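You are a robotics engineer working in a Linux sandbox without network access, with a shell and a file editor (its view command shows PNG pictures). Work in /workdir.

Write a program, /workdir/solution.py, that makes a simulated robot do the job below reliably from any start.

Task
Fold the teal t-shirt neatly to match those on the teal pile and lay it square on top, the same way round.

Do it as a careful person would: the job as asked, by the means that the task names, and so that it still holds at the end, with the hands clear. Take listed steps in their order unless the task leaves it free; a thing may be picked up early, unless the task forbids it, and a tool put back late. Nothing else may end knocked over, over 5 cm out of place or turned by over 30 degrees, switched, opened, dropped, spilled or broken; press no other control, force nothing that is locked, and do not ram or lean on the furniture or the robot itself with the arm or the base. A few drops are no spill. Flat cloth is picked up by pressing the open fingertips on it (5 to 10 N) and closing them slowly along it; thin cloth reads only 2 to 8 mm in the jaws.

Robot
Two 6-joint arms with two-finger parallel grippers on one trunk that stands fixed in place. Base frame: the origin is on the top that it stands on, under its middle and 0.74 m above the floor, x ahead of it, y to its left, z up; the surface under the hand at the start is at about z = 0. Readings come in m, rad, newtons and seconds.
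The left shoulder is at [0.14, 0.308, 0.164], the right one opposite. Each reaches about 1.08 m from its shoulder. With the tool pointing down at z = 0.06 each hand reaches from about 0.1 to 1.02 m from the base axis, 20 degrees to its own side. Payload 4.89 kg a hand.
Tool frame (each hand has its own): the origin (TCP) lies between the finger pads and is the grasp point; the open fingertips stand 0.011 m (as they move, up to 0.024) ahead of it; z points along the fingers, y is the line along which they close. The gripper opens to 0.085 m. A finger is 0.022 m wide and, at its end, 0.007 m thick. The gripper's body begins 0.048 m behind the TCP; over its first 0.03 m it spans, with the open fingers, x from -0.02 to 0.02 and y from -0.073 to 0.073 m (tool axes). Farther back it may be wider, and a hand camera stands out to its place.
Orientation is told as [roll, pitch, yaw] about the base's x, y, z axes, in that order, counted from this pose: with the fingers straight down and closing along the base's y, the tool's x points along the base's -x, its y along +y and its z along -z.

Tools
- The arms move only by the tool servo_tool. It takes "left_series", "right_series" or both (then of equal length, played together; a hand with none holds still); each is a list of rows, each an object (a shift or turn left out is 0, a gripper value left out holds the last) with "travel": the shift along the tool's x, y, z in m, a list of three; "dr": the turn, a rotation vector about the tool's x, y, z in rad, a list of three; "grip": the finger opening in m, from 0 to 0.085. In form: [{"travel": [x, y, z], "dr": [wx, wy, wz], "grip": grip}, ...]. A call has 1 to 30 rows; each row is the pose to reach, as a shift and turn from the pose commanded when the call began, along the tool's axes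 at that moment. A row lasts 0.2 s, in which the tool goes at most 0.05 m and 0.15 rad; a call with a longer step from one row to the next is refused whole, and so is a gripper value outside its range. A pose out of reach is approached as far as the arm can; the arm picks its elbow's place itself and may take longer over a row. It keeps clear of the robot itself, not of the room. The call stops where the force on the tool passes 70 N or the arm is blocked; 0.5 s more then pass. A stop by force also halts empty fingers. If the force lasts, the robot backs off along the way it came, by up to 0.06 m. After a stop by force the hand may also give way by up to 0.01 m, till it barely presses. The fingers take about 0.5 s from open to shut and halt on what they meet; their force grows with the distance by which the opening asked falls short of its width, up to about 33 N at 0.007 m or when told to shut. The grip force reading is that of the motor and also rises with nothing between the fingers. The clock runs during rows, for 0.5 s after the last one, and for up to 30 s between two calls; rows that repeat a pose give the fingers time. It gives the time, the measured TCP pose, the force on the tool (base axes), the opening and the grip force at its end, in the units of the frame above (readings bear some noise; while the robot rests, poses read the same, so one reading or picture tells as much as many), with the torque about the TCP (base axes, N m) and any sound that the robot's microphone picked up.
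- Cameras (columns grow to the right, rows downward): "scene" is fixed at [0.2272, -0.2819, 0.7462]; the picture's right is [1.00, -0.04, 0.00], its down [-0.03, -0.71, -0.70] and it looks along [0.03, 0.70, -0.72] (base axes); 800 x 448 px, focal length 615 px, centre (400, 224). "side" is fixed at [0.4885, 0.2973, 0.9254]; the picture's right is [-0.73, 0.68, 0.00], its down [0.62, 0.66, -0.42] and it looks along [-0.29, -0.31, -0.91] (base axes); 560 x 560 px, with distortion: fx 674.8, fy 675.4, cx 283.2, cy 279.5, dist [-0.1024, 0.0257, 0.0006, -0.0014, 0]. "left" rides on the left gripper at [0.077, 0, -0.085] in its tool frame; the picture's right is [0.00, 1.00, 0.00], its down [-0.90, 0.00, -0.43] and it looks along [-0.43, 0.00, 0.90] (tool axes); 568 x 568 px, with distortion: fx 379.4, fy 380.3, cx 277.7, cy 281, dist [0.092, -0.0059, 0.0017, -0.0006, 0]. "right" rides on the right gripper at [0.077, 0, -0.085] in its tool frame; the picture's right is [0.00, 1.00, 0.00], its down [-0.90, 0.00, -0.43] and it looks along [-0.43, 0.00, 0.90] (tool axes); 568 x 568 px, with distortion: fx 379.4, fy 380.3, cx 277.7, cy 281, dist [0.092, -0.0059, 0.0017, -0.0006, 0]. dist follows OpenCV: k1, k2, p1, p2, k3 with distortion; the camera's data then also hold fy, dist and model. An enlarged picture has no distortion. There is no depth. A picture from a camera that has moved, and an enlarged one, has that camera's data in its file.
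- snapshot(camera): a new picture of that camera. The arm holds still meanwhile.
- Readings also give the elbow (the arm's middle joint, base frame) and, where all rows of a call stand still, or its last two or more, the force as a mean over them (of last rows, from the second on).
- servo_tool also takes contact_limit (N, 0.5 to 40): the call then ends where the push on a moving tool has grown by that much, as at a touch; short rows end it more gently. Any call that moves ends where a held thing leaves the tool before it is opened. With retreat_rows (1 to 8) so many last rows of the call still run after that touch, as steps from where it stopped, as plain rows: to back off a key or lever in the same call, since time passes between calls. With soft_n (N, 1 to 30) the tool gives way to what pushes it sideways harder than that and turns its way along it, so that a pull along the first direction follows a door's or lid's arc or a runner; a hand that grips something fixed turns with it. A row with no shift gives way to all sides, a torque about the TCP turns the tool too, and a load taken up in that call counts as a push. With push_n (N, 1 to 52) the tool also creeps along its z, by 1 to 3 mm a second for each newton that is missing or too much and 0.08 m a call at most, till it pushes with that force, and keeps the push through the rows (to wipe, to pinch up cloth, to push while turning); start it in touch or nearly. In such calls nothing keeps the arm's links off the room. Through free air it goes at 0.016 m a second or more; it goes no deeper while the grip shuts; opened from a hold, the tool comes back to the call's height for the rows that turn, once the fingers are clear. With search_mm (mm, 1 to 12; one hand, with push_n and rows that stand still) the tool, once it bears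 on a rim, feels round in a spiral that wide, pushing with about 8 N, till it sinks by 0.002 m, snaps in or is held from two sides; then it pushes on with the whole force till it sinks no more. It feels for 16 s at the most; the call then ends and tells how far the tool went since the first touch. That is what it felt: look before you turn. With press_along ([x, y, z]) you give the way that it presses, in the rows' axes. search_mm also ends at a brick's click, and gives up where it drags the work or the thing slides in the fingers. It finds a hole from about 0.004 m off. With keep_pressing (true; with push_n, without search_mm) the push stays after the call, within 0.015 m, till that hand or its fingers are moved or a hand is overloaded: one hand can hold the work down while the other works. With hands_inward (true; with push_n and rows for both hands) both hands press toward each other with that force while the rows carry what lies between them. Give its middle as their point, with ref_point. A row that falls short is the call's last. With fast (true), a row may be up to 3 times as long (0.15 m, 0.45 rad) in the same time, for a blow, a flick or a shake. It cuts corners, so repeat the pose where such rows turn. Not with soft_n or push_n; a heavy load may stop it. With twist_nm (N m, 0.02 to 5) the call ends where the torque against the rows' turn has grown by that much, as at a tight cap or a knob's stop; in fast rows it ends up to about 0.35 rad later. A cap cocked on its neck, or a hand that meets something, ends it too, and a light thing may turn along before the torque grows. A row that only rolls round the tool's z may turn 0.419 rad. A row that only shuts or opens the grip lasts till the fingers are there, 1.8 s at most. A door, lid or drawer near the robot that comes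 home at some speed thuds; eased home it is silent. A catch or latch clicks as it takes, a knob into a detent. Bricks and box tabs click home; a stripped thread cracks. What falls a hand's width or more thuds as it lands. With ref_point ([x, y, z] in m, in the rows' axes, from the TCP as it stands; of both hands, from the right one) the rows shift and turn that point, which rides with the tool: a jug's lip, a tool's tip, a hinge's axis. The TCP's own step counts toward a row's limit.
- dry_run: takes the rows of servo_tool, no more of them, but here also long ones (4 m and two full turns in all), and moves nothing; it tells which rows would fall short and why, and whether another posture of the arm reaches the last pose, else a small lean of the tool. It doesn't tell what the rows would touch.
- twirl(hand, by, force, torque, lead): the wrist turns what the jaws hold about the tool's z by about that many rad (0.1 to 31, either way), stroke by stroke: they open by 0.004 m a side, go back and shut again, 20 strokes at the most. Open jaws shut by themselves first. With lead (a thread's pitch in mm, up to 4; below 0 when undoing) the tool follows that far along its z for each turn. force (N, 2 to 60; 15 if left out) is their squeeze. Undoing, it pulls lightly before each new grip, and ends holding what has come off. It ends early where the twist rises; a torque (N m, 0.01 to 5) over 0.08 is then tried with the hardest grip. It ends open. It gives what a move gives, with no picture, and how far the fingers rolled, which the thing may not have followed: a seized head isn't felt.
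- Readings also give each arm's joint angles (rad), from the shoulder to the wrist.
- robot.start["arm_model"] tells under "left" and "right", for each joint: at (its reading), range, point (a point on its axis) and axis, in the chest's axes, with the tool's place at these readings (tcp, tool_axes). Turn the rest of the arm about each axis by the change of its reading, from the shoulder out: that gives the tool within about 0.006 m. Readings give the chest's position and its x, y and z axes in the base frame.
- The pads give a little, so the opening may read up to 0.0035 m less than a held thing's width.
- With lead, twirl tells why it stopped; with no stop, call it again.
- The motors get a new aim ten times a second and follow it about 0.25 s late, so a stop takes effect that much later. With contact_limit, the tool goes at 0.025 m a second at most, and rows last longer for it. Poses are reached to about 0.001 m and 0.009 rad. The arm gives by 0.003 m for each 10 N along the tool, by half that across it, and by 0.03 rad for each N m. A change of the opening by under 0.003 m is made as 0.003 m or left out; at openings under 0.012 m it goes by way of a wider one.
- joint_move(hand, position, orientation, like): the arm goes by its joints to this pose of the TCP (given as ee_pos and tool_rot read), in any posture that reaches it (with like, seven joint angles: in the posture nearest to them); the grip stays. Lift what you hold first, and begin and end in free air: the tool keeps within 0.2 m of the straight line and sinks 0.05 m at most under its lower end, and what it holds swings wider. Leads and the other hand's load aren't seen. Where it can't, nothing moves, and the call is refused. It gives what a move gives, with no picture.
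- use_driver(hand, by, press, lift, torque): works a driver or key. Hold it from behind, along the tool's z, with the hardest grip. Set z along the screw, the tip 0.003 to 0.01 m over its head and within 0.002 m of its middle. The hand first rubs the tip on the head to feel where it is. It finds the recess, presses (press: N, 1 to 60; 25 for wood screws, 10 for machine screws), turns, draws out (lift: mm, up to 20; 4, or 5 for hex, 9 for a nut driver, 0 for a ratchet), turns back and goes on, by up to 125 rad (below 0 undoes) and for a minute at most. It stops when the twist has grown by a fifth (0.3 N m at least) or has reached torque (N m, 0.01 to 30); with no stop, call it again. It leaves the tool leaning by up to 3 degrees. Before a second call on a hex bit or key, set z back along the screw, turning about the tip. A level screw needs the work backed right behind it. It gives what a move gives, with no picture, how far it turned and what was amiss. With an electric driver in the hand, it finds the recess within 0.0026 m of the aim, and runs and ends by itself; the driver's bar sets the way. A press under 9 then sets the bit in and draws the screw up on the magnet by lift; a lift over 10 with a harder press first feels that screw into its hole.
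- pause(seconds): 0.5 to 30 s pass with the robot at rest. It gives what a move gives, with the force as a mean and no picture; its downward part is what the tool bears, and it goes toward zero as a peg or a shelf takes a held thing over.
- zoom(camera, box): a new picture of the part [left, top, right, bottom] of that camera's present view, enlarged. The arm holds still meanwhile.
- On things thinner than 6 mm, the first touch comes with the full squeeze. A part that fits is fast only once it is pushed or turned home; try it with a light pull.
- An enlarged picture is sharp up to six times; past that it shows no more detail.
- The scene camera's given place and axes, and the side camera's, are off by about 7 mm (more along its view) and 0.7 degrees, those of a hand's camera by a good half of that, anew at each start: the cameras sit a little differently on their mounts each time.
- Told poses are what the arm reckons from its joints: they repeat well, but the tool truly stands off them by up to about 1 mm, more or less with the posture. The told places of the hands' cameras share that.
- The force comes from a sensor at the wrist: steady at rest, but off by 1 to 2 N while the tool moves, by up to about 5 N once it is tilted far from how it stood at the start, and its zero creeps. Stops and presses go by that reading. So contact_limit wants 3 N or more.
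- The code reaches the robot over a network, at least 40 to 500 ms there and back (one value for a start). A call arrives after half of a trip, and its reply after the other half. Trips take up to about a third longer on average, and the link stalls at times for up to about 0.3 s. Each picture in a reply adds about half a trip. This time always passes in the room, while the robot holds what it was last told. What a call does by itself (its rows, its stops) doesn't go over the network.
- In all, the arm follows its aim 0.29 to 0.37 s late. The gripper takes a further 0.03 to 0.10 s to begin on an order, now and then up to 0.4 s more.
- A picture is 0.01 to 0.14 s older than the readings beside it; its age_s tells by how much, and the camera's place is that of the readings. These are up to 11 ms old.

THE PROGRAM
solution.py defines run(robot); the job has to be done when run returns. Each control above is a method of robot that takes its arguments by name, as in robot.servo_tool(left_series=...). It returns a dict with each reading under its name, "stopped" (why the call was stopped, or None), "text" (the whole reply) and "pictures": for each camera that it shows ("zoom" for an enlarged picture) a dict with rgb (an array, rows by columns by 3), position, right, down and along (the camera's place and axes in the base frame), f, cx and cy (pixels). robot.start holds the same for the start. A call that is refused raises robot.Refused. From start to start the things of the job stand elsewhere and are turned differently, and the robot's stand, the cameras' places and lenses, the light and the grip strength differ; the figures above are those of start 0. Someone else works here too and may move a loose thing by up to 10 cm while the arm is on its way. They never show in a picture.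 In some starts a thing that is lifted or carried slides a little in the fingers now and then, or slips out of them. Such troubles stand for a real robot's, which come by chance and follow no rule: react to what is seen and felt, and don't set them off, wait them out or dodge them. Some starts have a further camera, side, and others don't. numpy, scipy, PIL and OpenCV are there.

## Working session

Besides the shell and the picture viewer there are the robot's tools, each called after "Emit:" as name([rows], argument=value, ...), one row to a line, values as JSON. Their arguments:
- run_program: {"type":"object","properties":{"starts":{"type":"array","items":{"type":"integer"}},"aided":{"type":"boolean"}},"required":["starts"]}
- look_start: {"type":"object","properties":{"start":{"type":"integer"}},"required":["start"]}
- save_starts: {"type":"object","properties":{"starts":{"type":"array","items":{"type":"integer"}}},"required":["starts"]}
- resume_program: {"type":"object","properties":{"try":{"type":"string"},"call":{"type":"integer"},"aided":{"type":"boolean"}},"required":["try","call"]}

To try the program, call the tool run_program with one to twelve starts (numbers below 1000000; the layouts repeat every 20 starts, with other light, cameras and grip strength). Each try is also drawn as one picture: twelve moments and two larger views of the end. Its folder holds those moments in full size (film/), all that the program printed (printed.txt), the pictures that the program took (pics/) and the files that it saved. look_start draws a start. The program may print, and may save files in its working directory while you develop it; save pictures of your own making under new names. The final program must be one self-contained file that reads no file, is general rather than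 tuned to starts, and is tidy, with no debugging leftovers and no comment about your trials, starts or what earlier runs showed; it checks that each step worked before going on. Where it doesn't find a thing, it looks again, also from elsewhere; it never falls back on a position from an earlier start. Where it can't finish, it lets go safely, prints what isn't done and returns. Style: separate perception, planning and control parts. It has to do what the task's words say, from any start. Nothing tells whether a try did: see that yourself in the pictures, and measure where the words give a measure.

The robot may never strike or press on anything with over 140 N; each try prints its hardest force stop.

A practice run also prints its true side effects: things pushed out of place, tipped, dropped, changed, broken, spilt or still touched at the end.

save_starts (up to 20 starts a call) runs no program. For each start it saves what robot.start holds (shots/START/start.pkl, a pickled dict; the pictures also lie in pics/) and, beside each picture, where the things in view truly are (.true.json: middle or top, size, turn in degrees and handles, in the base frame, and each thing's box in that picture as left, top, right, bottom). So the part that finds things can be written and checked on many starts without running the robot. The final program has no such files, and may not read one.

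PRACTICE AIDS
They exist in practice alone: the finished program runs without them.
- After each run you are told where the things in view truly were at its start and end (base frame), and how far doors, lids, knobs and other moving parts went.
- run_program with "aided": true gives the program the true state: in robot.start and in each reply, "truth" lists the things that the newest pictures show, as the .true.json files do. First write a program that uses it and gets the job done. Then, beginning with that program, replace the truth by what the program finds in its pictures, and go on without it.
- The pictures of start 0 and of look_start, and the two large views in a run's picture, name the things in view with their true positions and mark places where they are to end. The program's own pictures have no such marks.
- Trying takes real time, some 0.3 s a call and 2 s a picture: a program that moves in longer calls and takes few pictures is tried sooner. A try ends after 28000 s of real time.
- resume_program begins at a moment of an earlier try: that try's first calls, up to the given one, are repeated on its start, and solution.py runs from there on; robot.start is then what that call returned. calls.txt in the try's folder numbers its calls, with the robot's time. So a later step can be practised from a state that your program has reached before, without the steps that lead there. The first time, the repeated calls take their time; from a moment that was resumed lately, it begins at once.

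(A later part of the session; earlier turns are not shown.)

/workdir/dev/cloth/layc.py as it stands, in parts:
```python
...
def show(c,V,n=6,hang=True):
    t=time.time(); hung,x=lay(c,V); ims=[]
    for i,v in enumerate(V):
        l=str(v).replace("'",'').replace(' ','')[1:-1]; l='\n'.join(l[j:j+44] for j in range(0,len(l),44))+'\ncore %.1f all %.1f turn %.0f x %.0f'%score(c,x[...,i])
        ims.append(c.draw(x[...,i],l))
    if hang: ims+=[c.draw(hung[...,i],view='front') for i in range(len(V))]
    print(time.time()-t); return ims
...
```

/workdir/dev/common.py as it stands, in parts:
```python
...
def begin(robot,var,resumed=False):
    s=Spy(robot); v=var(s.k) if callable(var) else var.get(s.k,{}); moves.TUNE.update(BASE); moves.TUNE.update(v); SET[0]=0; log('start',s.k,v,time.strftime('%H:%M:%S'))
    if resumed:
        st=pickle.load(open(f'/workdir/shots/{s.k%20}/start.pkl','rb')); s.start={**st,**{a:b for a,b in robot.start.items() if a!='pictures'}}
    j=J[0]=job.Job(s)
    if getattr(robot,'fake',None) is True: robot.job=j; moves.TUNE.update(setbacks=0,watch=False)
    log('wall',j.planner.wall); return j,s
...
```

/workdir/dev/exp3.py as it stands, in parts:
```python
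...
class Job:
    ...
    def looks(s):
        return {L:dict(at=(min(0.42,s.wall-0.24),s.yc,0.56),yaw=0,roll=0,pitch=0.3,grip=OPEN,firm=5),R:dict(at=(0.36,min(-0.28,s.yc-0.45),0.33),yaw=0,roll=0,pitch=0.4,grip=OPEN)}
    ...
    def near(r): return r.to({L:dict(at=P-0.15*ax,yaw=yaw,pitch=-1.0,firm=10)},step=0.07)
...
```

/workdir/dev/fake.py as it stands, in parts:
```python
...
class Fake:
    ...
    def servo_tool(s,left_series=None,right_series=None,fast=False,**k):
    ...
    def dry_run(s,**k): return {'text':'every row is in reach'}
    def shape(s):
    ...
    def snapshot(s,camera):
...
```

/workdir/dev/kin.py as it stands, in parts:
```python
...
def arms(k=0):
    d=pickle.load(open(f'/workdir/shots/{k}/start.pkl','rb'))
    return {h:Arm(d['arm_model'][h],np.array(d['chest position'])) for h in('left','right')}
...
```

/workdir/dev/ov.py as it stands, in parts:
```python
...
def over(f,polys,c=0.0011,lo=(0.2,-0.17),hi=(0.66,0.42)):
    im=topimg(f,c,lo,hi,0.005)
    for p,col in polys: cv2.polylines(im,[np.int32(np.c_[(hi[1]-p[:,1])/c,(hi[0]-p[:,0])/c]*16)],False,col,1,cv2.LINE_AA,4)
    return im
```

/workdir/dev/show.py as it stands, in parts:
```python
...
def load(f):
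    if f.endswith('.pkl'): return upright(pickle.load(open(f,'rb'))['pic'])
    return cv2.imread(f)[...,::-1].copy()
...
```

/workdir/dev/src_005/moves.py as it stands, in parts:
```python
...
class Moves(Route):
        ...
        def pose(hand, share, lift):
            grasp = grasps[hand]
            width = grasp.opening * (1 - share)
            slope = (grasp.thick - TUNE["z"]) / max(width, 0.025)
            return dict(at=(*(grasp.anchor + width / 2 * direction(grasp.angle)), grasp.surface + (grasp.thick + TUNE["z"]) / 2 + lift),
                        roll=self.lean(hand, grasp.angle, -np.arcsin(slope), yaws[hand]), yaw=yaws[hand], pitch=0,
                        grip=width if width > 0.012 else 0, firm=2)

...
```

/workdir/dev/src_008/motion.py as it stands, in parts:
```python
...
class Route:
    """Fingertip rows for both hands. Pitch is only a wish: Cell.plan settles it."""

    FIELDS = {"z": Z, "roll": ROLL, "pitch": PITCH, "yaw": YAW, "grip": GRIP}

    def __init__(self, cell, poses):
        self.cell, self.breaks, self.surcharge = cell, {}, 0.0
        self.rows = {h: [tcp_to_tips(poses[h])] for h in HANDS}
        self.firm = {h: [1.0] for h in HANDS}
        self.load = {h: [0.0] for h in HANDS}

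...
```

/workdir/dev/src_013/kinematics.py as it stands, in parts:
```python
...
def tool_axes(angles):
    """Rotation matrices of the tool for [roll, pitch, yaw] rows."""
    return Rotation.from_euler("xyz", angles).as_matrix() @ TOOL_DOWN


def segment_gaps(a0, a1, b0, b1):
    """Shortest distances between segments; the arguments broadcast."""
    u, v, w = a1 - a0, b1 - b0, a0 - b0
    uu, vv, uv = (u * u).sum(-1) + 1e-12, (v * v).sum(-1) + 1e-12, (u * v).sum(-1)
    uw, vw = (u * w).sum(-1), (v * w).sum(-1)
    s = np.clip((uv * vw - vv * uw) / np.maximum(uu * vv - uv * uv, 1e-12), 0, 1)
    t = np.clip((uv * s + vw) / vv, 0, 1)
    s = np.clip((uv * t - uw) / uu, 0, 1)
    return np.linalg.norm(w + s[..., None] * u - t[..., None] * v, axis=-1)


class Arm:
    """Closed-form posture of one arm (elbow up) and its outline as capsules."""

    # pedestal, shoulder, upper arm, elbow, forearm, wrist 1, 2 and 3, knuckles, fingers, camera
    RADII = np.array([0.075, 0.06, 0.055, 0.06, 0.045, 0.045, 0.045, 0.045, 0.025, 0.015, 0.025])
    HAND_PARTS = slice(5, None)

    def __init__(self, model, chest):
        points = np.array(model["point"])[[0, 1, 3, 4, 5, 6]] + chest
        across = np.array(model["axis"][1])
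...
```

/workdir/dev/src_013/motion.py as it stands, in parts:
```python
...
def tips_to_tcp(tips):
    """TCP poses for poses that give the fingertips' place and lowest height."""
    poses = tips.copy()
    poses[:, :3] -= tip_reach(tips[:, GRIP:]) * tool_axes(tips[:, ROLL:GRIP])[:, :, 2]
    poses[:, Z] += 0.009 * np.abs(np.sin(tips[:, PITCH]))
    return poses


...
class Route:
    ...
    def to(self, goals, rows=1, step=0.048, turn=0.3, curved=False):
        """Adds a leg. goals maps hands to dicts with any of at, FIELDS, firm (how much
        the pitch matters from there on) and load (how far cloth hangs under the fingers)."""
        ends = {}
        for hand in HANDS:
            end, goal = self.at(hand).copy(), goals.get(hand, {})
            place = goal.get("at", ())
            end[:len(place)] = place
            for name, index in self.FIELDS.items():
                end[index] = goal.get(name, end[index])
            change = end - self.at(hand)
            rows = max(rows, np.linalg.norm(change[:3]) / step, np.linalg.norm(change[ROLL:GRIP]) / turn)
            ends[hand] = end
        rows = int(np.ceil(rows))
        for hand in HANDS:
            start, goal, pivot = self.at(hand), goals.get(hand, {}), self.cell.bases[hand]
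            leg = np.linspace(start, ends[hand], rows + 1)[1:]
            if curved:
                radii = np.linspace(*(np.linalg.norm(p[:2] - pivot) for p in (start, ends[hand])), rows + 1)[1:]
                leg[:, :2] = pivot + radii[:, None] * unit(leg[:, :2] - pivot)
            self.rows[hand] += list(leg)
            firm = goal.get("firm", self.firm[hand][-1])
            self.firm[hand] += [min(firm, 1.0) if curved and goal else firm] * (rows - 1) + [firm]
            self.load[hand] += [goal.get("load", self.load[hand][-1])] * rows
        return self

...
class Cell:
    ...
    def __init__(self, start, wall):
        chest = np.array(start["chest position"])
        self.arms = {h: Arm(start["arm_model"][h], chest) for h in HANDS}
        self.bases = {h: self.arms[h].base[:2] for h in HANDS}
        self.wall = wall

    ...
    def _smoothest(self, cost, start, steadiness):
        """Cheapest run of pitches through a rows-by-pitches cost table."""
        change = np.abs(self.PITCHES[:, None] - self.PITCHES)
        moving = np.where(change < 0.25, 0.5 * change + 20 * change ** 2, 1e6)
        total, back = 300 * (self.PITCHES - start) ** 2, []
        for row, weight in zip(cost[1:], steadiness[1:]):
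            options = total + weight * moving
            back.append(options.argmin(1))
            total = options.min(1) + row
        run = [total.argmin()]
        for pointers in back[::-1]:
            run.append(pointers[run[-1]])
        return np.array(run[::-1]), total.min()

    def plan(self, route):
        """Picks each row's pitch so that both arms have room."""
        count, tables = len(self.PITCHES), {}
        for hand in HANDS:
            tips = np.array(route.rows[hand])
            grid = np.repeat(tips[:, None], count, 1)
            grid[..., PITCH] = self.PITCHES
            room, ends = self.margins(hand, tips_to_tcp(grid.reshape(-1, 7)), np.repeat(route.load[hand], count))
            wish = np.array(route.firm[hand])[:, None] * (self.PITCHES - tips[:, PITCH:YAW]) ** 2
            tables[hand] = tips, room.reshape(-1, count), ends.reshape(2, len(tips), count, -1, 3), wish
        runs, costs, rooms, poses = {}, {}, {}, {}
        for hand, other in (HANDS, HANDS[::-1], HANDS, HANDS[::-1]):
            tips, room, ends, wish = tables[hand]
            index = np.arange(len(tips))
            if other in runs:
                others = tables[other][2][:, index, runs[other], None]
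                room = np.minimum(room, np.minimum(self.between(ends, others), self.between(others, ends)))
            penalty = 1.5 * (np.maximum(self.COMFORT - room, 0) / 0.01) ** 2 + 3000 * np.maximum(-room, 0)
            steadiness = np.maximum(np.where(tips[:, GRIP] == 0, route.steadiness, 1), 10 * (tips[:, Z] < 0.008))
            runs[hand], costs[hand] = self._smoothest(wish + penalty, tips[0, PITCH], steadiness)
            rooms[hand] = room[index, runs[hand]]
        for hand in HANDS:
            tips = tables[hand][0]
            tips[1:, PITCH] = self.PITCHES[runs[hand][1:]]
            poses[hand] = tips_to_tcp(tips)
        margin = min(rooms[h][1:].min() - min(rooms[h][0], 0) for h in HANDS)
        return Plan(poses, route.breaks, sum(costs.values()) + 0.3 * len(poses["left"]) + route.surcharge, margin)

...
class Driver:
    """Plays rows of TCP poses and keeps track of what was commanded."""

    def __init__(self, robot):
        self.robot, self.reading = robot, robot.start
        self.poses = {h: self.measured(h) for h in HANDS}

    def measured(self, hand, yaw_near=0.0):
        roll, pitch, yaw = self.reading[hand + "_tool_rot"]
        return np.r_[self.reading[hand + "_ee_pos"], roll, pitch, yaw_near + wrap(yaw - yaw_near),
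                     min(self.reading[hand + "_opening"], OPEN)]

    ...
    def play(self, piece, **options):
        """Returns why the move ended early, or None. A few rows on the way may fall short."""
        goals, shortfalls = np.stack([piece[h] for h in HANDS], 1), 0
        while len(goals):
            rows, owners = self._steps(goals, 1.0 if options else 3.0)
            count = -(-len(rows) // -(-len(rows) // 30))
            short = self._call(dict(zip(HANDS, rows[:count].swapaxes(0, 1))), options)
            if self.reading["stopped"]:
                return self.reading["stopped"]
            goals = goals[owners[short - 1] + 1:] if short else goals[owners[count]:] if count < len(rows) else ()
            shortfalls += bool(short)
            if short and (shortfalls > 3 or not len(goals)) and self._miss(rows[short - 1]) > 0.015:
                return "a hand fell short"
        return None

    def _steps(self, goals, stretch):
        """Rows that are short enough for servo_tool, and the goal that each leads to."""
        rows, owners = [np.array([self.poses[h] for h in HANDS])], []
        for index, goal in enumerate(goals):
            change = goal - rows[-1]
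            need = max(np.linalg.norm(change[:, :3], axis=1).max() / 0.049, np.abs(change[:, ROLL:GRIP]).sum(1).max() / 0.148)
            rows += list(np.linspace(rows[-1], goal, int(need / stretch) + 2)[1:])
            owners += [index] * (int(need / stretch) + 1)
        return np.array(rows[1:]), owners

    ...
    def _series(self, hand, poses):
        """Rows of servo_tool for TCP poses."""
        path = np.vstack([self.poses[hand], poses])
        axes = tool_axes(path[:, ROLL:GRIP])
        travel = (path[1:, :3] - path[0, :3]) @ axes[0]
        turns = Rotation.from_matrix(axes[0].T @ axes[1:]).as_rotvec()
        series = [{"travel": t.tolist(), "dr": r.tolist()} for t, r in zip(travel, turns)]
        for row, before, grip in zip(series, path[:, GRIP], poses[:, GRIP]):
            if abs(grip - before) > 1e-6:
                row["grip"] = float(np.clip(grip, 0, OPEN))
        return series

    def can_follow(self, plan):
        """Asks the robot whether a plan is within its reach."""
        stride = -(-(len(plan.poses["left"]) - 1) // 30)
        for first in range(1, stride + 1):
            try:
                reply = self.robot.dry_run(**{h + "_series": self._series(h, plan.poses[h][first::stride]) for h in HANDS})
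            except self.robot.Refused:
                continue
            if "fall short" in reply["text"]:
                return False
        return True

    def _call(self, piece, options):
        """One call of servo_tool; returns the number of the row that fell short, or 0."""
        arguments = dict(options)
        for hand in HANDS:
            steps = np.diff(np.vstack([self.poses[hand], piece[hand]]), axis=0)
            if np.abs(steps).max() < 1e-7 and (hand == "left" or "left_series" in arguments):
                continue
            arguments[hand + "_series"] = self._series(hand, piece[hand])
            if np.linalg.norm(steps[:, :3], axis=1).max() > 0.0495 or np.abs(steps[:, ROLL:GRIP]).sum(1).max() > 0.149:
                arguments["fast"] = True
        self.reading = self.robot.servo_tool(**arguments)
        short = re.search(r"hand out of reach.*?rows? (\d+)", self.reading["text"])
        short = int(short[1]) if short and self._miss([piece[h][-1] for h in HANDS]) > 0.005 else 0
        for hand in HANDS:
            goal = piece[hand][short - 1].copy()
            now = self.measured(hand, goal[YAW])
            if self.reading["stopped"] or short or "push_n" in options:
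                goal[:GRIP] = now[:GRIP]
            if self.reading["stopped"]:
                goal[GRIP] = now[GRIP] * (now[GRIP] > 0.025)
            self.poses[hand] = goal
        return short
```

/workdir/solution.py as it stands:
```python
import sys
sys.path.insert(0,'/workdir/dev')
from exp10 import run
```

```bash
cd /workdir/dev/src; rm -f kinematics.py motion.py; 
cat > basics.py <<'E'
"""Folds a crumpled teal t-shirt and lays it on the pile of folded ones.

The shirt is hung by a sleeve, stretched to the opposite hem corner and laid out doubled. It is then hung
by one side and laid face down with that side folded; the other side and the hem are folded over, and the
packet is turned face up onto the pile. Before each step the hand cameras tell what the shirt needs next.
Lengths are in m and angles in rad, in the base frame.
"""
import itertools
import re
from collections import namedtuple

import cv2
import numpy as np
from scipy import ndimage, optimize
from scipy.spatial.transform import Rotation

HANDS = LEFT, RIGHT = "left", "right"
X, Y, Z, ROLL, PITCH, YAW, GRIP = range(7)
OPEN = 0.085

# One half of the flat shirt: (u, d) is how far a point lies to the side of and below the collar.
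HALF_WIDTH, LENGTH = 0.177, 0.47
TIP, HEM = (0.273, 0.112), (0.173, LENGTH)
NECKLINE = [(0.0, 0.01), (0.035, 0.007), (0.055, 0.0), (0.077, 0.017)]
COLLAR = [(-u, d) for u, d in NECKLINE[:0:-1]] + NECKLINE
SLEEVE = [(0.163, 0.045), TIP, (0.22, 0.205), (0.181, 0.198)]
FLANK = [(0.179, 0.36), HEM, (0.0, LENGTH)]
FOLDED = np.array([0.208, 0.238])
PILE_HEIGHT = 0.04


class Setback(Exception):
    """A step cannot be done, or did not go as planned."""


class Placement:
    """Where a shape lies: its origin and the heading of its d axis; u points to the left of that."""

    def __init__(self, origin, angle, score=1.0):
        self.origin, self.angle, self.score = np.array(origin, float), float(wrap(angle)), score
        self.axes = np.array([direction(angle + np.pi / 2), direction(angle)])

    def world(self, points):
        return self.origin + np.asarray(points, float) @ self.axes

    def local(self, places):
        return (np.asarray(places) - self.origin) @ self.axes.T


def unit(v):
    v = np.asarray(v, float)
    return v / np.maximum(np.linalg.norm(v, axis=-1, keepdims=True), 1e-12)


def wrap(angle):
    return (angle + np.pi) % (2 * np.pi) - np.pi


def heading(v):
    return float(np.arctan2(v[1], v[0]))


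def direction(angle):
    return np.array([np.cos(angle), np.sin(angle)])


def rectangle(size, margin=0.0):
    return np.array([[-1, -1], [1, -1], [1, 1], [-1, 1]]) * (np.array(size) / 2 + margin)


def sided(points, side):
    """A part of the shirt's outline on its side 1, or mirrored to its side -1."""
    return np.array(points)[::side] * (side, 1)


def traced(corners, spacing=0.008):
    """Evenly spaced points along a line through corners."""
    corners = np.array(corners, float)
    run = np.r_[0, np.cumsum(np.linalg.norm(np.diff(corners, axis=0), axis=1))]
    at = np.arange(spacing / 2, run[-1], spacing)
    return np.c_[np.interp(at, run, corners[:, 0]), np.interp(at, run, corners[:, 1])]


def covers(pile, places, margin):
    """Which places lie within a margin of a pile."""
    return (np.abs(pile.local(places)) < FOLDED / 2 + margin).all(-1)
E
cat > vision.py <<'E'
from basics import *
# ======================================================================================================
# Perception: cameras
# ======================================================================================================


class View:
    """A picture with its camera; offset corrects the camera's mounting (shift, turn in its own axes)."""

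    def __init__(self, picture, offset=np.zeros(6)):
        self.rgb = picture["rgb"]
        told = np.array([picture["right"], picture["down"], picture["along"]], float).T
        self.origin = np.array(picture["position"]) + told @ offset[:3]
        self.axes = told @ Rotation.from_rotvec(offset[3:]).as_matrix()
        self.matrix = np.array([[picture["f"], 0, picture["cx"]],
                                [0, picture.get("fy", picture["f"]), picture["cy"]], [0, 0, 1.0]])
        self.distortion = np.array(picture.get("dist", np.zeros(5)), float)

    def project(self, points):
        local = (points - self.origin) @ self.axes
        depth = np.maximum(local[..., 2], 1e-3)
        u, v = np.clip(local[..., 0] / depth, -2, 2), np.clip(local[..., 1] / depth, -2, 2)
        k1, k2, p1, p2, _ = self.distortion
        r2 = u * u + v * v
        gain = 1 + k1 * r2 + k2 * r2 * r2
        bent = u * gain + 2 * p1 * u * v + p2 * (r2 + 2 * u * u), v * gain + 2 * p2 * u * v + p1 * (r2 + 2 * v * v)
        return np.stack(bent, -1) * np.diag(self.matrix)[:2] + self.matrix[:2, 2]

    def on_table(self, pixels):
        flat = cv2.undistortPoints(np.asarray(pixels, float).reshape(-1, 1, 2), self.matrix, self.distortion)[:, 0]
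        rays = np.c_[flat, np.ones(len(flat))] @ self.axes.T
        return (self.origin - rays * self.origin[Z] / rays[:, Z:])[:, :2]

    def resampled(self, image, places, z):
        """What an image from this camera shows at a grid of places, and at which pixels."""
        pixels = self.project(np.dstack([places, np.full(places.shape[:2], z)])).astype(np.float32)
        return cv2.remap(image, pixels[..., 0], pixels[..., 1], cv2.INTER_LINEAR), pixels

    def unblocked(self):
        """Pixels of a hand camera that its open fingers leave free."""
        rows, columns = np.indices(self.rgb.shape[:2]) / len(self.rgb)
        return ~((rows > 0.595) & (np.abs(columns - 0.49) > 0.215)) & (rows < 0.93)


class TopMap:
    """A view redrawn on a level plane: rows run along the base's x, columns along its y."""

    def __init__(self, view, z, low=(-0.1, -0.8), high=(0.9, 0.9), cell=0.002):
        self.view, self.z, self.low, self.cell = view, z, np.array(low, float), cell
        steps = np.arange(low[0], high[0], cell), np.arange(low[1], high[1], cell)
        self.places = np.stack(np.meshgrid(*steps, indexing="ij"), -1)
        self.rgb, self.pixels = view.resampled(view.rgb, self.places, z)
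        free = view.unblocked().astype(np.uint8) * 255
        self.seen = cv2.remap(free, self.pixels[..., 0], self.pixels[..., 1], cv2.INTER_LINEAR) > 250

    def index(self, places):
        return (np.asarray(places) - self.low) / self.cell

    def sample(self, field, places):
        return ndimage.map_coordinates(field, np.moveaxis(self.index(places), -1, 0), order=1, mode="nearest")


def tealness(rgb):
    red, green, blue = np.moveaxis(cv2.GaussianBlur(rgb, (0, 0), 0.7).astype(np.float32), -1, 0)
    score = (np.minimum(green, 1.25 * blue) - red) / (green + red + 10)
    return np.where(blue < 1.12 * green + 2, score, 0)


def find_wall(views):
    """The x at which the table ends at the wall, as each view that shows it tells."""
    found = []
    for view in views:
        top = TopMap(view, 0.0, (0.5, -0.4), (0.9, 0.45))
        usable = top.seen & ~ndimage.binary_dilation(tealness(top.rgb) > 0.1, iterations=10)
        change = np.abs(ndimage.gaussian_filter1d(np.log(top.rgb + 10.0), 1.5, axis=0, order=1)).sum(-1)
        profile = np.array([np.percentile(row[valid], 30) if valid.sum() > 30 else 0
                            for row, valid in zip(change, ndimage.binary_erosion(usable, iterations=5))])
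        if profile.max() > 0.03:
            found.append(top.places[np.argmax(profile > 0.6 * profile.max()), 0, X])
    return found


class TableGrain:
    """The fine pattern of the bare table top in a view."""

    PATCH, REACH = 16, 12

    def __init__(self, view, wall):
        self.top = TopMap(view, 0.0, (0.1, -0.5), (wall + 0.01, 0.5))
        shade = np.log(self.top.rgb.astype(np.float32).mean(-1) + 10)
        fine = cv2.GaussianBlur(shade, (0, 0), 0.8) - cv2.GaussianBlur(shade, (0, 0), 2.5)
        plain = self.top.seen & (np.abs(fine) < 0.04) & (tealness(self.top.rgb) < 0.08)
        self.bare = ndimage.binary_erosion(plain, iterations=7)
        self.pattern = np.clip(fine, -0.012, 0.012) * self.bare

    def twins(self, other):
        """Pairs of pixels, of this view and the other, that show the same spot."""
        half, rim, pairs = self.PATCH, self.PATCH + self.REACH, []
        shared = cv2.blur((self.bare & other.bare).astype(np.float32), (2 * half, 2 * half))
        for i, j in itertools.product(*(range(rim, count - rim, 20) for count in shared.shape)):
            if shared[i, j] < 0.85:
                continue
            scores = cv2.matchTemplate(other.pattern[i - rim:i + rim, j - rim:j + rim],
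                                       self.pattern[i - half:i + half, j - half:j + half], cv2.TM_CCOEFF_NORMED)
            row, column = np.unravel_index(scores[1:-1, 1:-1].argmax(), np.subtract(scores.shape, 2))
            peak = scores[row:row + 3, column:column + 3]
            if peak[1, 1] > 0.35 and peak.argmax() == 4:
                finer = [(c - a) / (4 * b - 2 * a - 2 * c) for a, b, c in (peak[:, 1], peak[1])]
                place = self.top.places[i, j] + self.top.cell * (np.add((row, column), finer) + 1 - self.REACH)
                pairs.append((self.top.pixels[i, j], other.top.view.project(np.r_[place, 0])))
        return np.reshape(pairs, (-1, 2, 2))


def camera_offsets(shots, wall):
    """How each hand's camera sits on its mount, from (hand, picture) pairs that show the table."""
    grains = [TableGrain(View(picture), wall) for _, picture in shots]
    twins = [(a, b, grains[a].twins(grains[b])) for a, b in itertools.combinations(range(len(shots)), 2)]

    def offsets(guess):
        return dict(zip(HANDS, guess.reshape(2, 6) * np.repeat([0.004, 0.005], 3)))

    def gaps(guess):
        views = [View(picture, offsets(guess)[hand]) for hand, picture in shots]
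        return np.vstack([np.zeros((0, 2))] + [views[a].on_table(pairs[:, 0]) - views[b].on_table(pairs[:, 1])
                                               for a, b, pairs in twins if len(pairs)])

    guess, scale = np.zeros(12), 0.005
    for _ in range(6):
        guess = optimize.least_squares(lambda g: np.r_[g, np.ravel(gaps(g) / scale)], guess).x
        scale = np.hypot(np.linalg.norm(gaps(guess), axis=1, keepdims=True), 0.001)
    trusted = np.sum(scale < 0.002) >= 40
    return offsets(guess if trusted else np.zeros(12))
E
cat > shapes.py <<'E'
from vision import *
# ======================================================================================================
# Perception: cloth
# ======================================================================================================

Tip = namedtuple("Tip", "place angle")


class Blob:
    """One patch of teal cloth in a top map."""

    def __init__(self, top, mask):
        self.top, self.mask = top, mask
        self.area = mask.sum() * top.cell ** 2
        self.centre = top.places[mask].mean(0)
        inner, outer = (cv2.distanceTransform(m.astype(np.uint8), cv2.DIST_L2, 5) for m in (mask, ~mask))
        self.depth = cv2.GaussianBlur(np.where(mask, inner - 0.5, 0.5 - outer) * top.cell, (0, 0), 1.0)
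        contours = cv2.findContours(mask.astype(np.uint8), cv2.RETR_EXTERNAL, cv2.CHAIN_APPROX_NONE)[0]
        self.contour = max(contours, key=len)[:, 0, ::-1] * top.cell + top.low
        self.whole = (ndimage.binary_dilation(mask, iterations=2) & ~top.seen).sum() < 5

    def inside(self, places):
        """Signed distance from the outline, positive on the cloth."""
        return self.top.sample(self.depth, places)

    def edge(self, starts, way, reach=0.3):
        """How far one gets from places on the cloth along a direction before leaving it."""
        steps = np.arange(0, reach, 0.001)
        outside = self.inside(np.asarray(starts)[..., None, :] + steps[:, None] * way) < 0
        outside[..., -1] = True
        return steps[outside.argmax(-1)]

    def surroundings(self, margin):
        """Eight places round the blob."""
        ways = direction(np.arange(8) * np.pi / 4).T
        return self.contour[(self.contour @ ways.T).argmax(0)] + margin * ways

    def hull(self):
        corners = cv2.convexHull(np.int32(np.round(self.top.index(self.contour)))[:, ::-1].copy())
        return Blob(self.top, cv2.fillConvexPoly(np.zeros(self.mask.shape, np.uint8), corners, 1) > 0)

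    def box(self, angle):
        """The tightest rectangle, its d axis near a heading: the placement of its middle, and its size."""
        middle, _, degrees = cv2.minAreaRect(self.contour.astype(np.float32))
        box = Placement(middle, angle + wrap(4 * (np.radians(degrees) - angle)) / 4)
        size = np.ptp(box.local(self.contour), axis=0)
        box.score = self.area / size.prod()
        return box, size

    def ink(self):
        """The middle of the white print on the shirt's chest, or None where it does not show."""
        red = self.top.rgb[..., 0].astype(np.float32)
        places = self.top.places[(self.depth > 0.008) & (red > 1.9 * np.median(red[self.mask]))]
        return places.mean(0) if len(places) * self.top.cell ** 2 > 0.0006 else None

    def tips(self):
        """Corners of the outline with their outward headings, the most protruding first."""
        span = int(0.041 / self.top.cell)
        middles = (np.roll(self.contour, span, 0) + np.roll(self.contour, -span, 0)) / 2
        sharpness = np.linalg.norm(self.contour - middles, axis=1) * (self.inside(middles) > 0)
        worth = np.linalg.norm(self.contour - self.centre, axis=1) + 2 * sharpness
        peaks = np.flatnonzero((worth == ndimage.maximum_filter1d(worth, 2 * span, mode="wrap")) & (sharpness > 0.008))
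        return [Tip(self.contour[i], heading(self.contour[i] - middles[i])) for i in peaks[np.argsort(-worth[peaks])]]

    def fit(self, corners, spacing, near=None):
        """Lays a part of an outline, anticlockwise in (u, d), onto this one: anywhere, or near a placement."""
        points = traced(corners, spacing)
        tangents = unit(np.gradient(points, axis=0))
        inward = tangents[:, ::-1] * (-1, 1)
        (u, d), wanted = np.vstack([points, points + 0.012 * inward]).T, np.repeat([0, 0.011], len(points))

        def errors(pose):
            cos, sin = np.cos(pose[..., 2, None]), np.sin(pose[..., 2, None])
            return self.inside(np.stack([d * cos - u * sin, d * sin + u * cos], -1) + pose[..., None, :2]) - wanted

        guesses = np.array([[*near.origin, near.angle]]) if near else self._guesses(points, tangents)
        guesses = guesses[np.argsort(np.minimum(np.abs(errors(guesses)), 0.02).sum(1))[:12]]
        poses = np.array([optimize.least_squares(errors, guess, loss="cauchy", f_scale=0.004, x_scale=(1, 1, 5),
                                                 max_nfev=25).x for guess in guesses])
        scores = np.exp(-(errors(poses) / 0.007) ** 2).mean(1)
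        best = poses[scores.argmax()]
        return Placement(best[:2], best[2], float(scores.max()))

    def _guesses(self, points, tangents):
        """Poses that bring some of the points onto the outline, running along it."""
        places = self.contour[::3]
        along = np.roll(self.contour, -5, 0)[::3] - np.roll(self.contour, 5, 0)[::3]
        guesses = []
        for index in np.linspace(2, len(points) - 3, 8).astype(int):
            (u, d), slope = points[index], heading(tangents[index, ::-1])
            for turn in np.arctan2(along[:, Y], along[:, X]) - slope + np.array([[0], [np.pi]]):
                shift = np.c_[d * np.cos(turn) - u * np.sin(turn), d * np.sin(turn) + u * np.cos(turn)]
                guesses.append(np.c_[places - shift, turn])
        return np.vstack(guesses)

    def mismatch(self, view, place):
        """Share of the surroundings of a place in which a close view contradicts this blob."""
        top = TopMap(view, self.top.z, place - 0.09, place + 0.09, 0.003)
        depth = self.inside(top.places)
        clear = top.seen & (top.pixels[..., 1] < 0.5 * len(view.rgb)) & (np.abs(depth) > 0.015)
        teal = tealness(top.rgb) > 0.5 * np.median(tealness(self.top.rgb)[self.mask])
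        return (teal != (depth > 0))[clear].sum() / (clear.sum() + 50)


def teal_blobs(view, z, pile=None):
    """Teal patches at a height, the largest first; a pile that is given is left out."""
    top = TopMap(view, z)
    teal = tealness(top.rgb)
    if not (teal > 0.08).any():
        return []
    mask = top.seen & (teal > 0.5 * np.median(teal[teal > 0.08]))
    if pile:
        mask &= ~covers(pile, top.places, 0.016)
    mask = cv2.medianBlur(mask.astype(np.uint8), 3)
    mask = cv2.morphologyEx(mask, cv2.MORPH_CLOSE, cv2.getStructuringElement(cv2.MORPH_ELLIPSE, (11, 11)))
    labels, count = ndimage.label(ndimage.binary_fill_holes(mask))
    sizes = np.bincount(labels.ravel(), minlength=count + 1)[1:] * top.cell ** 2
    return [Blob(top, labels == i + 1) for i in np.argsort(-sizes) if sizes[i] > 0.003]


def find_pile(view):
    """Placement of the pile's top shirt, or None: the origin in its middle, d pointing away from the collar."""
    found = []
    for blob in teal_blobs(view, PILE_HEIGHT - 0.005):
        hull, ink = blob.hull(), blob.ink()
        box, size = hull.box(0.0)
        if blob.whole and ink is not None and np.abs(size - FOLDED.mean()).max() < 0.07:
            pile = hull.box(box.angle + heading(box.local(ink)[::-1]))[0]
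            pile.score = min(pile.score, blob.area / hull.area)
            found.append(pile)
    return max((pile for pile in found if pile.score > 0.8), key=lambda pile: pile.score, default=None)


def flat_tips(blob, other):
    """Tips of a blob, those first that a view from elsewhere shows in the same place: they lie on the table."""
    others = np.array([tip.place for tip in other.tips()]).reshape(-1, 2)

    def worth(tip):
        parallax = np.linalg.norm(others - tip.place, axis=1).min(initial=0.05)
        return np.linalg.norm(tip.place - blob.centre) - 2 * max(parallax - 0.01, 0)

    return sorted(blob.tips(), key=worth, reverse=True)


class Corner:
    """A tip of the cloth. A single, untwisted hem corner is open: square, smooth, its seam on the right."""

    def __init__(self, blob, tip):
        corner = blob.fit([(0, 0.05), (0, 0), (0.05, 0)], 0.004, Placement(tip.place, tip.angle + 0.75 * np.pi))
        steps = np.arange(-0.01, 0.07, 0.001)
        places = corner.world(np.stack(np.meshgrid(steps, steps, indexing="ij"), -1))
        patch = blob.top.view.resampled(blob.top.view.rgb, places, blob.top.z)[0]
        shade = np.log(patch[..., 1:].mean(-1) + 5)
        dip = ndimage.gaussian_filter(shade, 3.5) - ndimage.gaussian_filter(shade, 0.8)
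        self.square, self.creases = corner.score, np.percentile(np.abs(dip[32:62, 32:62]), 97)
        self.seams = dip[35:62, 20:32].mean(0).max(), dip[20:32, 35:62].mean(1).max()
        self.open = self.square > 0.92 and self.seams[0] > max(1.6 * self.seams[1], 1.1 * self.creases)


class OpenSleeve:
    """A shirt whose collar and one sleeve are spread out: its placement and that sleeve's side."""

    def __init__(self, blob):
        fits = {side: blob.fit(sided(COLLAR + SLEEVE, side), 0.006) for side in (1, -1)}
        self.side = max(fits, key=lambda side: fits[side].score)
        self.shirt = fits[self.side]
        self.tip = Tip(self.shirt.world(sided([TIP], self.side))[0], self.shirt.angle + self.side * 1.3)
        self.found = self.shirt.score > 0.75


class OpenSide:
    """A shirt with one whole side spread out: its placements as told by collar, sleeve and hem corner."""

    PARTS = COLLAR + SLEEVE[:1], [(0.195, 0.065), TIP, (0.226, 0.195)], FLANK[:2] + [(0.09, LENGTH)]

    def __init__(self, blob, side):
        self.side = side
        self.shirt = blob.fit(sided(COLLAR + SLEEVE + FLANK, side), 0.008)
        self.collar, self.sleeve, self.hem = (blob.fit(sided(part, side), 0.004, self.shirt) for part in self.PARTS)
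        span = np.linalg.norm(self.sleeve.world(sided([TIP], side)) - self.hem.world(sided([HEM], side)))
        self.found = self.shirt.score > 0.38 and min(self.sleeve.score, self.hem.score) > 0.7 and 0.3 < span < 0.41


class FarCrease:
    """The folded edge opposite a shirt's open side 1, and whether the shirt is neatly folded there."""

    def __init__(self, blob, near):
        shirt, depths = near.shirt, np.linspace(0.07, LENGTH - 0.05, 15)
        reach = blob.edge(shirt.world(np.c_[0 * depths, depths]), -shirt.axes[0])
        slope, first = np.polyfit(depths, reach, 1)
        self.line = line = Placement(shirt.world((-first, 0)), shirt.angle - np.arctan(slope))
        collar, corner = line.local(near.collar.origin), line.local(near.hem.world(HEM))
        hem = blob.edge(line.world([(u, 0.3) for u in np.linspace(0.025, corner[0] - 0.025, 9)]), line.axes[1])
        self.errors = np.abs([np.abs(reach - first - slope * depths).max(), collar[0] - FOLDED[0] / 2,
                              corner[0] - FOLDED[0] / 2 - HEM[0], corner[1] - collar[1] - LENGTH, np.ptp(hem)])
        self.neat = near.collar.score > 0.7 and (self.errors < (0.015, 0.025, 0.04, 0.045, 0.045)).all()


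class Bundle:
    """A shirt with both sides folded in, its collar to the right; box lies midway between those sides."""

    def __init__(self, blob):
        self.blob = blob
        box, self.size = blob.box(np.pi / 2)
        depths = np.linspace(0.05 - self.size[1] / 2, self.size[1] / 2 - 0.025, 11)
        left, right = (blob.edge(box.world(np.c_[0 * depths, depths]), side * box.axes[0]) for side in (1, -1))
        slope, middle = np.polyfit(depths, (left - right) / 2, 1)
        self.box = Placement(box.world((middle, 0)), box.angle + np.arctan(slope), box.score)
        self.is_strip = self._measures((FOLDED[0] + 0.008, LENGTH + 0.005), (0.028, 0.04))
        self.is_packet = self._measures(FOLDED + (0.008, 0.012), 0.03)

    def _measures(self, size, tolerance):
        return self.box.score > 0.84 and (np.abs(self.size - size) < tolerance).all()

    def hem_corners(self):
        """The corners at the hem's end of a strip, in the axes of its box."""
        corners = []
        for side in (1, -1):
            u = side * self.blob.edge(self.box.world((0, self.size[1] / 2 - 0.05)), side * self.box.axes[0])
            corners.append(np.array([u, self.blob.edge(self.box.world((u - 0.03 * side, 0)), self.box.axes[1])]))
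        return corners

    def shoulders(self, u):
        """How far the edge at the collar's end lies from the middle, u to either side."""
        return self.blob.edge(self.box.world([(u, 0), (-u, 0)]), -self.box.axes[1]).mean()


class Piled:
    """What lies on the pile, and whether that is a folded shirt lying square and the right way round."""

    def __init__(self, view, pile):
        blobs = [blob for blob in teal_blobs(view, PILE_HEIGHT + 0.015) if blob.inside(pile.origin) > 0]
        ink = blobs[0].ink() if blobs else None
        self.neat = ink is not None
        if self.neat:
            self.overhang = (np.abs(pile.local(blobs[0].contour)) - FOLDED / 2).max()
            self.ink = pile.local(ink)
            self.neat = self.overhang < 0.035 and (np.abs(self.ink - (0, 0.06)) < (0.035, 0.035)).all()
E
```

```text
(no output)
```

```bash
cd /workdir/dev/src; 
cat > arms.py <<'E'
from shapes import *
# ======================================================================================================
# Planning: room for the arms
# ======================================================================================================

TOOL_DOWN = np.diag([-1.0, 1.0, -1.0])
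Piece = namedtuple("Piece", "poses options watch thickness", defaults=({}, (), 0.0008))


def tool_axes(angles):
    """Rotation matrices of the tool for [roll, pitch, yaw] rows."""
    return Rotation.from_euler("xyz", angles).as_matrix() @ TOOL_DOWN


def tips_to_tcp(tips):
    """TCP poses for poses that give the fingertips' place and lowest height."""
    ahead = np.sqrt(0.057 ** 2 - np.maximum(tips[:, GRIP:] / 2 - 0.006, 0) ** 2) - 0.033
    poses = tips.copy()
    poses[:, :3] -= ahead * tool_axes(tips[:, ROLL:GRIP])[:, :, 2]
    poses[:, Z] += 0.009 * np.abs(np.sin(tips[:, PITCH]))
    return poses


def tcp_to_tips(pose):
    return 2 * pose - tips_to_tcp(pose[None])[0]


def segment_gaps(a0, a1, b0, b1):
    """Shortest distances between segments; the arguments broadcast."""
    u, v, w = a1 - a0, b1 - b0, a0 - b0
    uu, vv, uv = (u * u).sum(-1) + 1e-12, (v * v).sum(-1) + 1e-12, (u * v).sum(-1)
    uw, vw = (u * w).sum(-1), (v * w).sum(-1)
    s = np.clip((uv * vw - vv * uw) / np.maximum(uu * vv - uv * uv, 1e-12), 0, 1)
    t = np.clip((uv * s + vw) / vv, 0, 1)
    s = np.clip((uv * t - uw) / uu, 0, 1)
    return np.linalg.norm(w + s[..., None] * u - t[..., None] * v, axis=-1)


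class Arm:
    """Closed-form posture of one arm (elbow up) and its outline as capsules."""

    # pedestal, shoulder, upper arm, elbow, forearm, wrist 1, 2 and 3, knuckles, fingers, camera
    RADII = np.array([0.075, 0.06, 0.055, 0.06, 0.045, 0.045, 0.045, 0.045, 0.025, 0.015, 0.025])

    def __init__(self, model, chest):
        points = np.array(model["point"])[[0, 1, 3, 4, 5, 6]] + chest
        across = np.array(model["axis"][1])
        self.base = points[0]
        self.side = 1.0 if self.base[Y] < 0 else -1.0
        self.limits = np.array(model["range"])[[0, 1, 3, 4, 5, 6]]
        flat = points - np.outer(points @ across, across)
        self.upper, self.fore = np.linalg.norm(np.diff(flat[1:4], axis=0), axis=1)
        self.wrist = abs((points[5] - points[4]) @ model["axis"][5])
        self.offset = abs((points[5] - points[0]) @ across)
        self.tool = abs((model["tcp"] + chest - points[4]) @ model["axis"][6])

    def solve(self, poses):
        """For each pose: the slack (rad) to joint limits and singularities, and the capsules' two ends."""
        tcp, (tx, ty, tz) = poses[:, :3], tool_axes(poses[:, ROLL:GRIP]).transpose(2, 0, 1)
        up = np.array([0.0, 0.0, 1.0])
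        hub = tcp - self.tool * tz
        ahead, aside, _ = (hub - self.base).T
        radius = np.hypot(ahead, aside)
        swing = np.arctan2(aside, ahead) - self.side * np.arcsin(np.minimum(self.offset / radius, 1))
        out = np.c_[np.cos(swing), np.sin(swing), 0 * swing]
        inward = self.side * np.cross(up, out)
        link = unit(self.side * np.cross(tz, inward))
        knee = hub - self.wrist * link
        r, h = ((knee - self.base) * out).sum(1), knee[:, Z] - self.base[Z]
        bend = (r * r + h * h - self.upper ** 2 - self.fore ** 2) / (2 * self.upper * self.fore)
        q3 = np.arccos(np.clip(bend, -1, 1))
        q2 = np.arctan2(r, h) - np.arctan2(self.fore * np.sin(q3), self.upper + self.fore * np.cos(q3))
        q4 = q2 + q3 + np.pi / 2 - np.arctan2((link * out).sum(1), link[:, Z])
        q4 = wrap(q4 - self.limits[3].mean()) + self.limits[3].mean()
        q5 = np.arccos(np.clip((tz * inward).sum(1), -1, 1))
        q6 = self.side * np.arctan2((link * ty).sum(1), -(link * tx).sum(1))
        joints = np.c_[self.side * swing, q2, q3, q4, q5, q6]
        slack = np.min([np.minimum(joints - self.limits[:, 0], self.limits[:, 1] - joints).min(1),
                        self.limits[5, 1] + 0.5 - np.abs(swing - poses[:, YAW]),
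                        4 * (0.98 - bend), np.sin(q5) - 0.25, 5 * (radius - self.offset - 0.04)], axis=0)

        hinge = np.broadcast_to(self.base, hub.shape)
        elbow = hinge + self.upper * (np.sin(q2)[:, None] * out + np.cos(q2)[:, None] * up)
        shift = self.offset * inward
        jaw, knuckle = (poses[:, GRIP:] / 2 + 0.003) * ty, (0.038 + 0.13 * poses[:, GRIP:]) * ty
        capsules = [(hinge - 0.16 * up, hinge), (hinge, hinge + 1.1 * shift), (hinge + shift, elbow + shift),
                    (elbow + 1.1 * shift, elbow), (elbow, knee - shift), (knee - 1.1 * shift, knee),
                    (knee - 0.015 * link, hub), (hub - 0.015 * tz, tcp - 0.11 * tz),
                    (tcp - 0.075 * tz - knuckle, tcp - 0.075 * tz + knuckle), (tcp - jaw, tcp + jaw),
                    (tcp - 0.13 * tz - 0.05 * tx, tcp - 0.095 * tz + 0.08 * tx)]
        return slack, np.array(capsules).transpose(1, 2, 0, 3)


class Route:
    """Fingertip rows for both hands. Pitch is only a wish: Cell.plan settles it.
    steadiness tells how much it matters that a hand keeps its pitch while it holds cloth."""

    FIELDS = {"z": Z, "roll": ROLL, "pitch": PITCH, "yaw": YAW, "grip": GRIP}

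    def __init__(self, cell, poses):
        self.cell, self.breaks, self.surcharge, self.steadiness = cell, {}, 0.0, 1.0
        self.rows = {h: [tcp_to_tips(poses[h])] for h in HANDS}
        self.firm = {h: [1.0] for h in HANDS}
        self.load = {h: [0.0] for h in HANDS}

    def at(self, hand):
        return self.rows[hand][-1]

    def to(self, goals, rows=1, step=0.048, turn=0.3, curved=False):
        """Adds a leg. goals maps hands to dicts with any of at, FIELDS, firm (how much
        the pitch matters from there on) and load (how far cloth hangs under the fingers)."""
        ends = {}
        for hand in HANDS:
            end, goal = self.at(hand).copy(), goals.get(hand, {})
            place = goal.get("at", ())
            end[:len(place)] = place
            for name, index in self.FIELDS.items():
                end[index] = goal.get(name, end[index])
            change = end - self.at(hand)
            rows = max(rows, np.linalg.norm(change[:3]) / step, np.linalg.norm(change[ROLL:GRIP]) / turn)
            ends[hand] = end
        rows = int(np.ceil(rows))
        for hand in HANDS:
            start, goal, pivot = self.at(hand), goals.get(hand, {}), self.cell.arms[hand].base[:2]
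            leg = np.linspace(start, ends[hand], rows + 1)[1:]
            if curved:
                radii = np.linspace(*(np.linalg.norm(p[:2] - pivot) for p in (start, ends[hand])), rows + 1)[1:]
                leg[:, :2] = pivot + radii[:, None] * unit(leg[:, :2] - pivot)
            self.rows[hand] += list(leg)
            firm = goal.get("firm", self.firm[hand][-1])
            self.firm[hand] += [min(firm, 1.0) if curved and goal else firm] * (rows - 1) + [firm]
            self.load[hand] += [goal.get("load", self.load[hand][-1])] * rows
        return self

    def wait(self, rows=1):
        return self.to({}, rows)

    def cut(self, **details):
        """Ends a piece. Details: the options of servo_tool for it, the hands that are to watch the
        cloth under them after it, and the least thickness that shut fingers must then hold."""
        self.breaks[len(self.rows[LEFT]) - 1] = details
        return self


class Plan:
    """Rows of TCP poses in pieces, with their cost and the least room (m) that they leave."""

    def __init__(self, poses, breaks, cost, margin):
        self.poses, self.cost, self.margin = poses, cost, margin
        cuts = sorted({0, *breaks, len(poses[LEFT]) - 1})
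        self.pieces = [Piece({h: poses[h][a + 1:b + 1] for h in HANDS}, **breaks.get(b, {}))
                       for a, b in zip(cuts, cuts[1:])]


class Cell:
    """The two arms, the camera mast between them, the table top, the wall and the pile."""

    MAST = np.array([[[0.0, 0.0, 0.0], [0.03, 0.0, 0.1]], [[0.01, 0.0, 0.12], [-0.25, 0.0, 1.0]]])
    MAST_RADII = np.array([0.05, 0.025])
    CEILING = 1.1
    PITCHES = np.arange(-12, 13) * 0.1
    COMFORT = 0.025
    # What the outer capsules of one arm keep clear of each capsule of the other
    KEEP_OUT = np.tile([0.025, 0.045, 0.028, 0.025, 0.012, 0.01, 0.01, 0.01, 0.008, 0.008, 0.01], (7, 1))
    KEEP_OUT[:4, 2], KEEP_OUT[-1, -1] = 0.016, 0.025

    def __init__(self, start, wall):
        chest = np.array(start["chest position"])
        self.arms = {h: Arm(start["arm_model"][h], chest) for h in HANDS}
        self.wall, self.pile = wall, None

    def room(self, hand, poses, load=0.0):
        """Room that one arm has to its limits, itself and the things round it; and its capsules."""
        (slack, ends), radii = self.arms[hand].solve(poses), Arm.RADII
        room = [0.15 * slack, (self.wall - ends[..., X].max(0) - radii).min(1),
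                (self.CEILING - ends[..., Z].max(0) - radii).min(1),
                (ends[..., Z].min(0) - radii)[:, [5, 6, 7, 8, 10]].min(1)]
        gaps = segment_gaps(*ends[:, :, 2:, None], self.MAST[:, 0], self.MAST[:, 1])
        room.append((gaps - radii[2:, None] - self.MAST_RADII).min((1, 2)))
        gaps = segment_gaps(*ends[:, :, 6:, None], *ends[:, :, None, :3])
        room.append((gaps - radii[6:, None] - radii[:3]).min((1, 2)) - 0.04)
        room.append((segment_gaps(*ends[:, :, 8:], *ends[:, :, 4:5]) - radii[8:] - radii[4]).min(1))
        bottom = poses[:, :3] - np.minimum(load, poses[:, Z])[:, None] * (0, 0, 1)
        room.append((segment_gaps(poses[:, None, :3], bottom[:, None], *ends[:, :, :3]) - radii[:3]).min(1))
        if self.pile:
            room.append((self._from_pile(np.linspace(*ends[:, :, 5:], 3)) - radii[5:]).min((0, 2)))
        return np.min(room, axis=0), ends

    def _from_pile(self, points):
        """Signed distances from the pile."""
        beside = np.abs(self.pile.local(points[..., :2])) - FOLDED / 2 - 0.008
        beyond = np.concatenate([beside, points[..., Z:] - PILE_HEIGHT], -1)
        return np.linalg.norm(np.maximum(beyond, 0), axis=-1) + np.minimum(beyond.max(-1), 0)

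    def between(self, first, second):
        """Room between two arms, given by their capsules."""
        gaps = [segment_gaps(*outer[..., 4:, None, :], *whole[..., None, :, :])
                for outer, whole in ((first, second), (second, first))]
        return (np.minimum(*gaps) - Arm.RADII[4:, None] - Arm.RADII - self.KEEP_OUT).min((-1, -2))

    def plan(self, route):
        """Picks each row's pitch so that both arms have room."""
        tips = {h: np.array(route.rows[h]) for h in HANDS}
        rows, count = np.arange(len(tips[LEFT])), len(self.PITCHES)
        alone, capsules, runs, costs, rooms = {}, {}, {}, {}, {}
        for hand in HANDS:
            grid = np.repeat(tips[hand][:, None], count, 1)
            grid[..., PITCH] = self.PITCHES
            room, ends = self.room(hand, tips_to_tcp(grid.reshape(-1, 7)), np.repeat(route.load[hand], count))
            alone[hand], capsules[hand] = room.reshape(-1, count), ends.reshape(2, len(rows), count, -1, 3)
        for hand, other in (HANDS, HANDS[::-1]) * 2:
            room, own = alone[hand], tips[hand]
            if other in runs:
                room = np.minimum(room, self.between(capsules[hand], capsules[other][:, rows, runs[other], None]))
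            cost = (np.array(route.firm[hand])[:, None] * (self.PITCHES - own[:, PITCH:YAW]) ** 2
                    + 1.5 * (np.maximum(self.COMFORT - room, 0) / 0.01) ** 2 + 3000 * np.maximum(-room, 0))
            steadiness = np.maximum(np.where(own[:, GRIP] == 0, route.steadiness, 1), 10 * (own[:, Z] < 0.008))
            runs[hand], costs[hand] = self._smoothest(cost, own[0, PITCH], steadiness)
            rooms[hand] = room[rows, runs[hand]]
        for hand in HANDS:
            tips[hand][1:, PITCH] = self.PITCHES[runs[hand][1:]]
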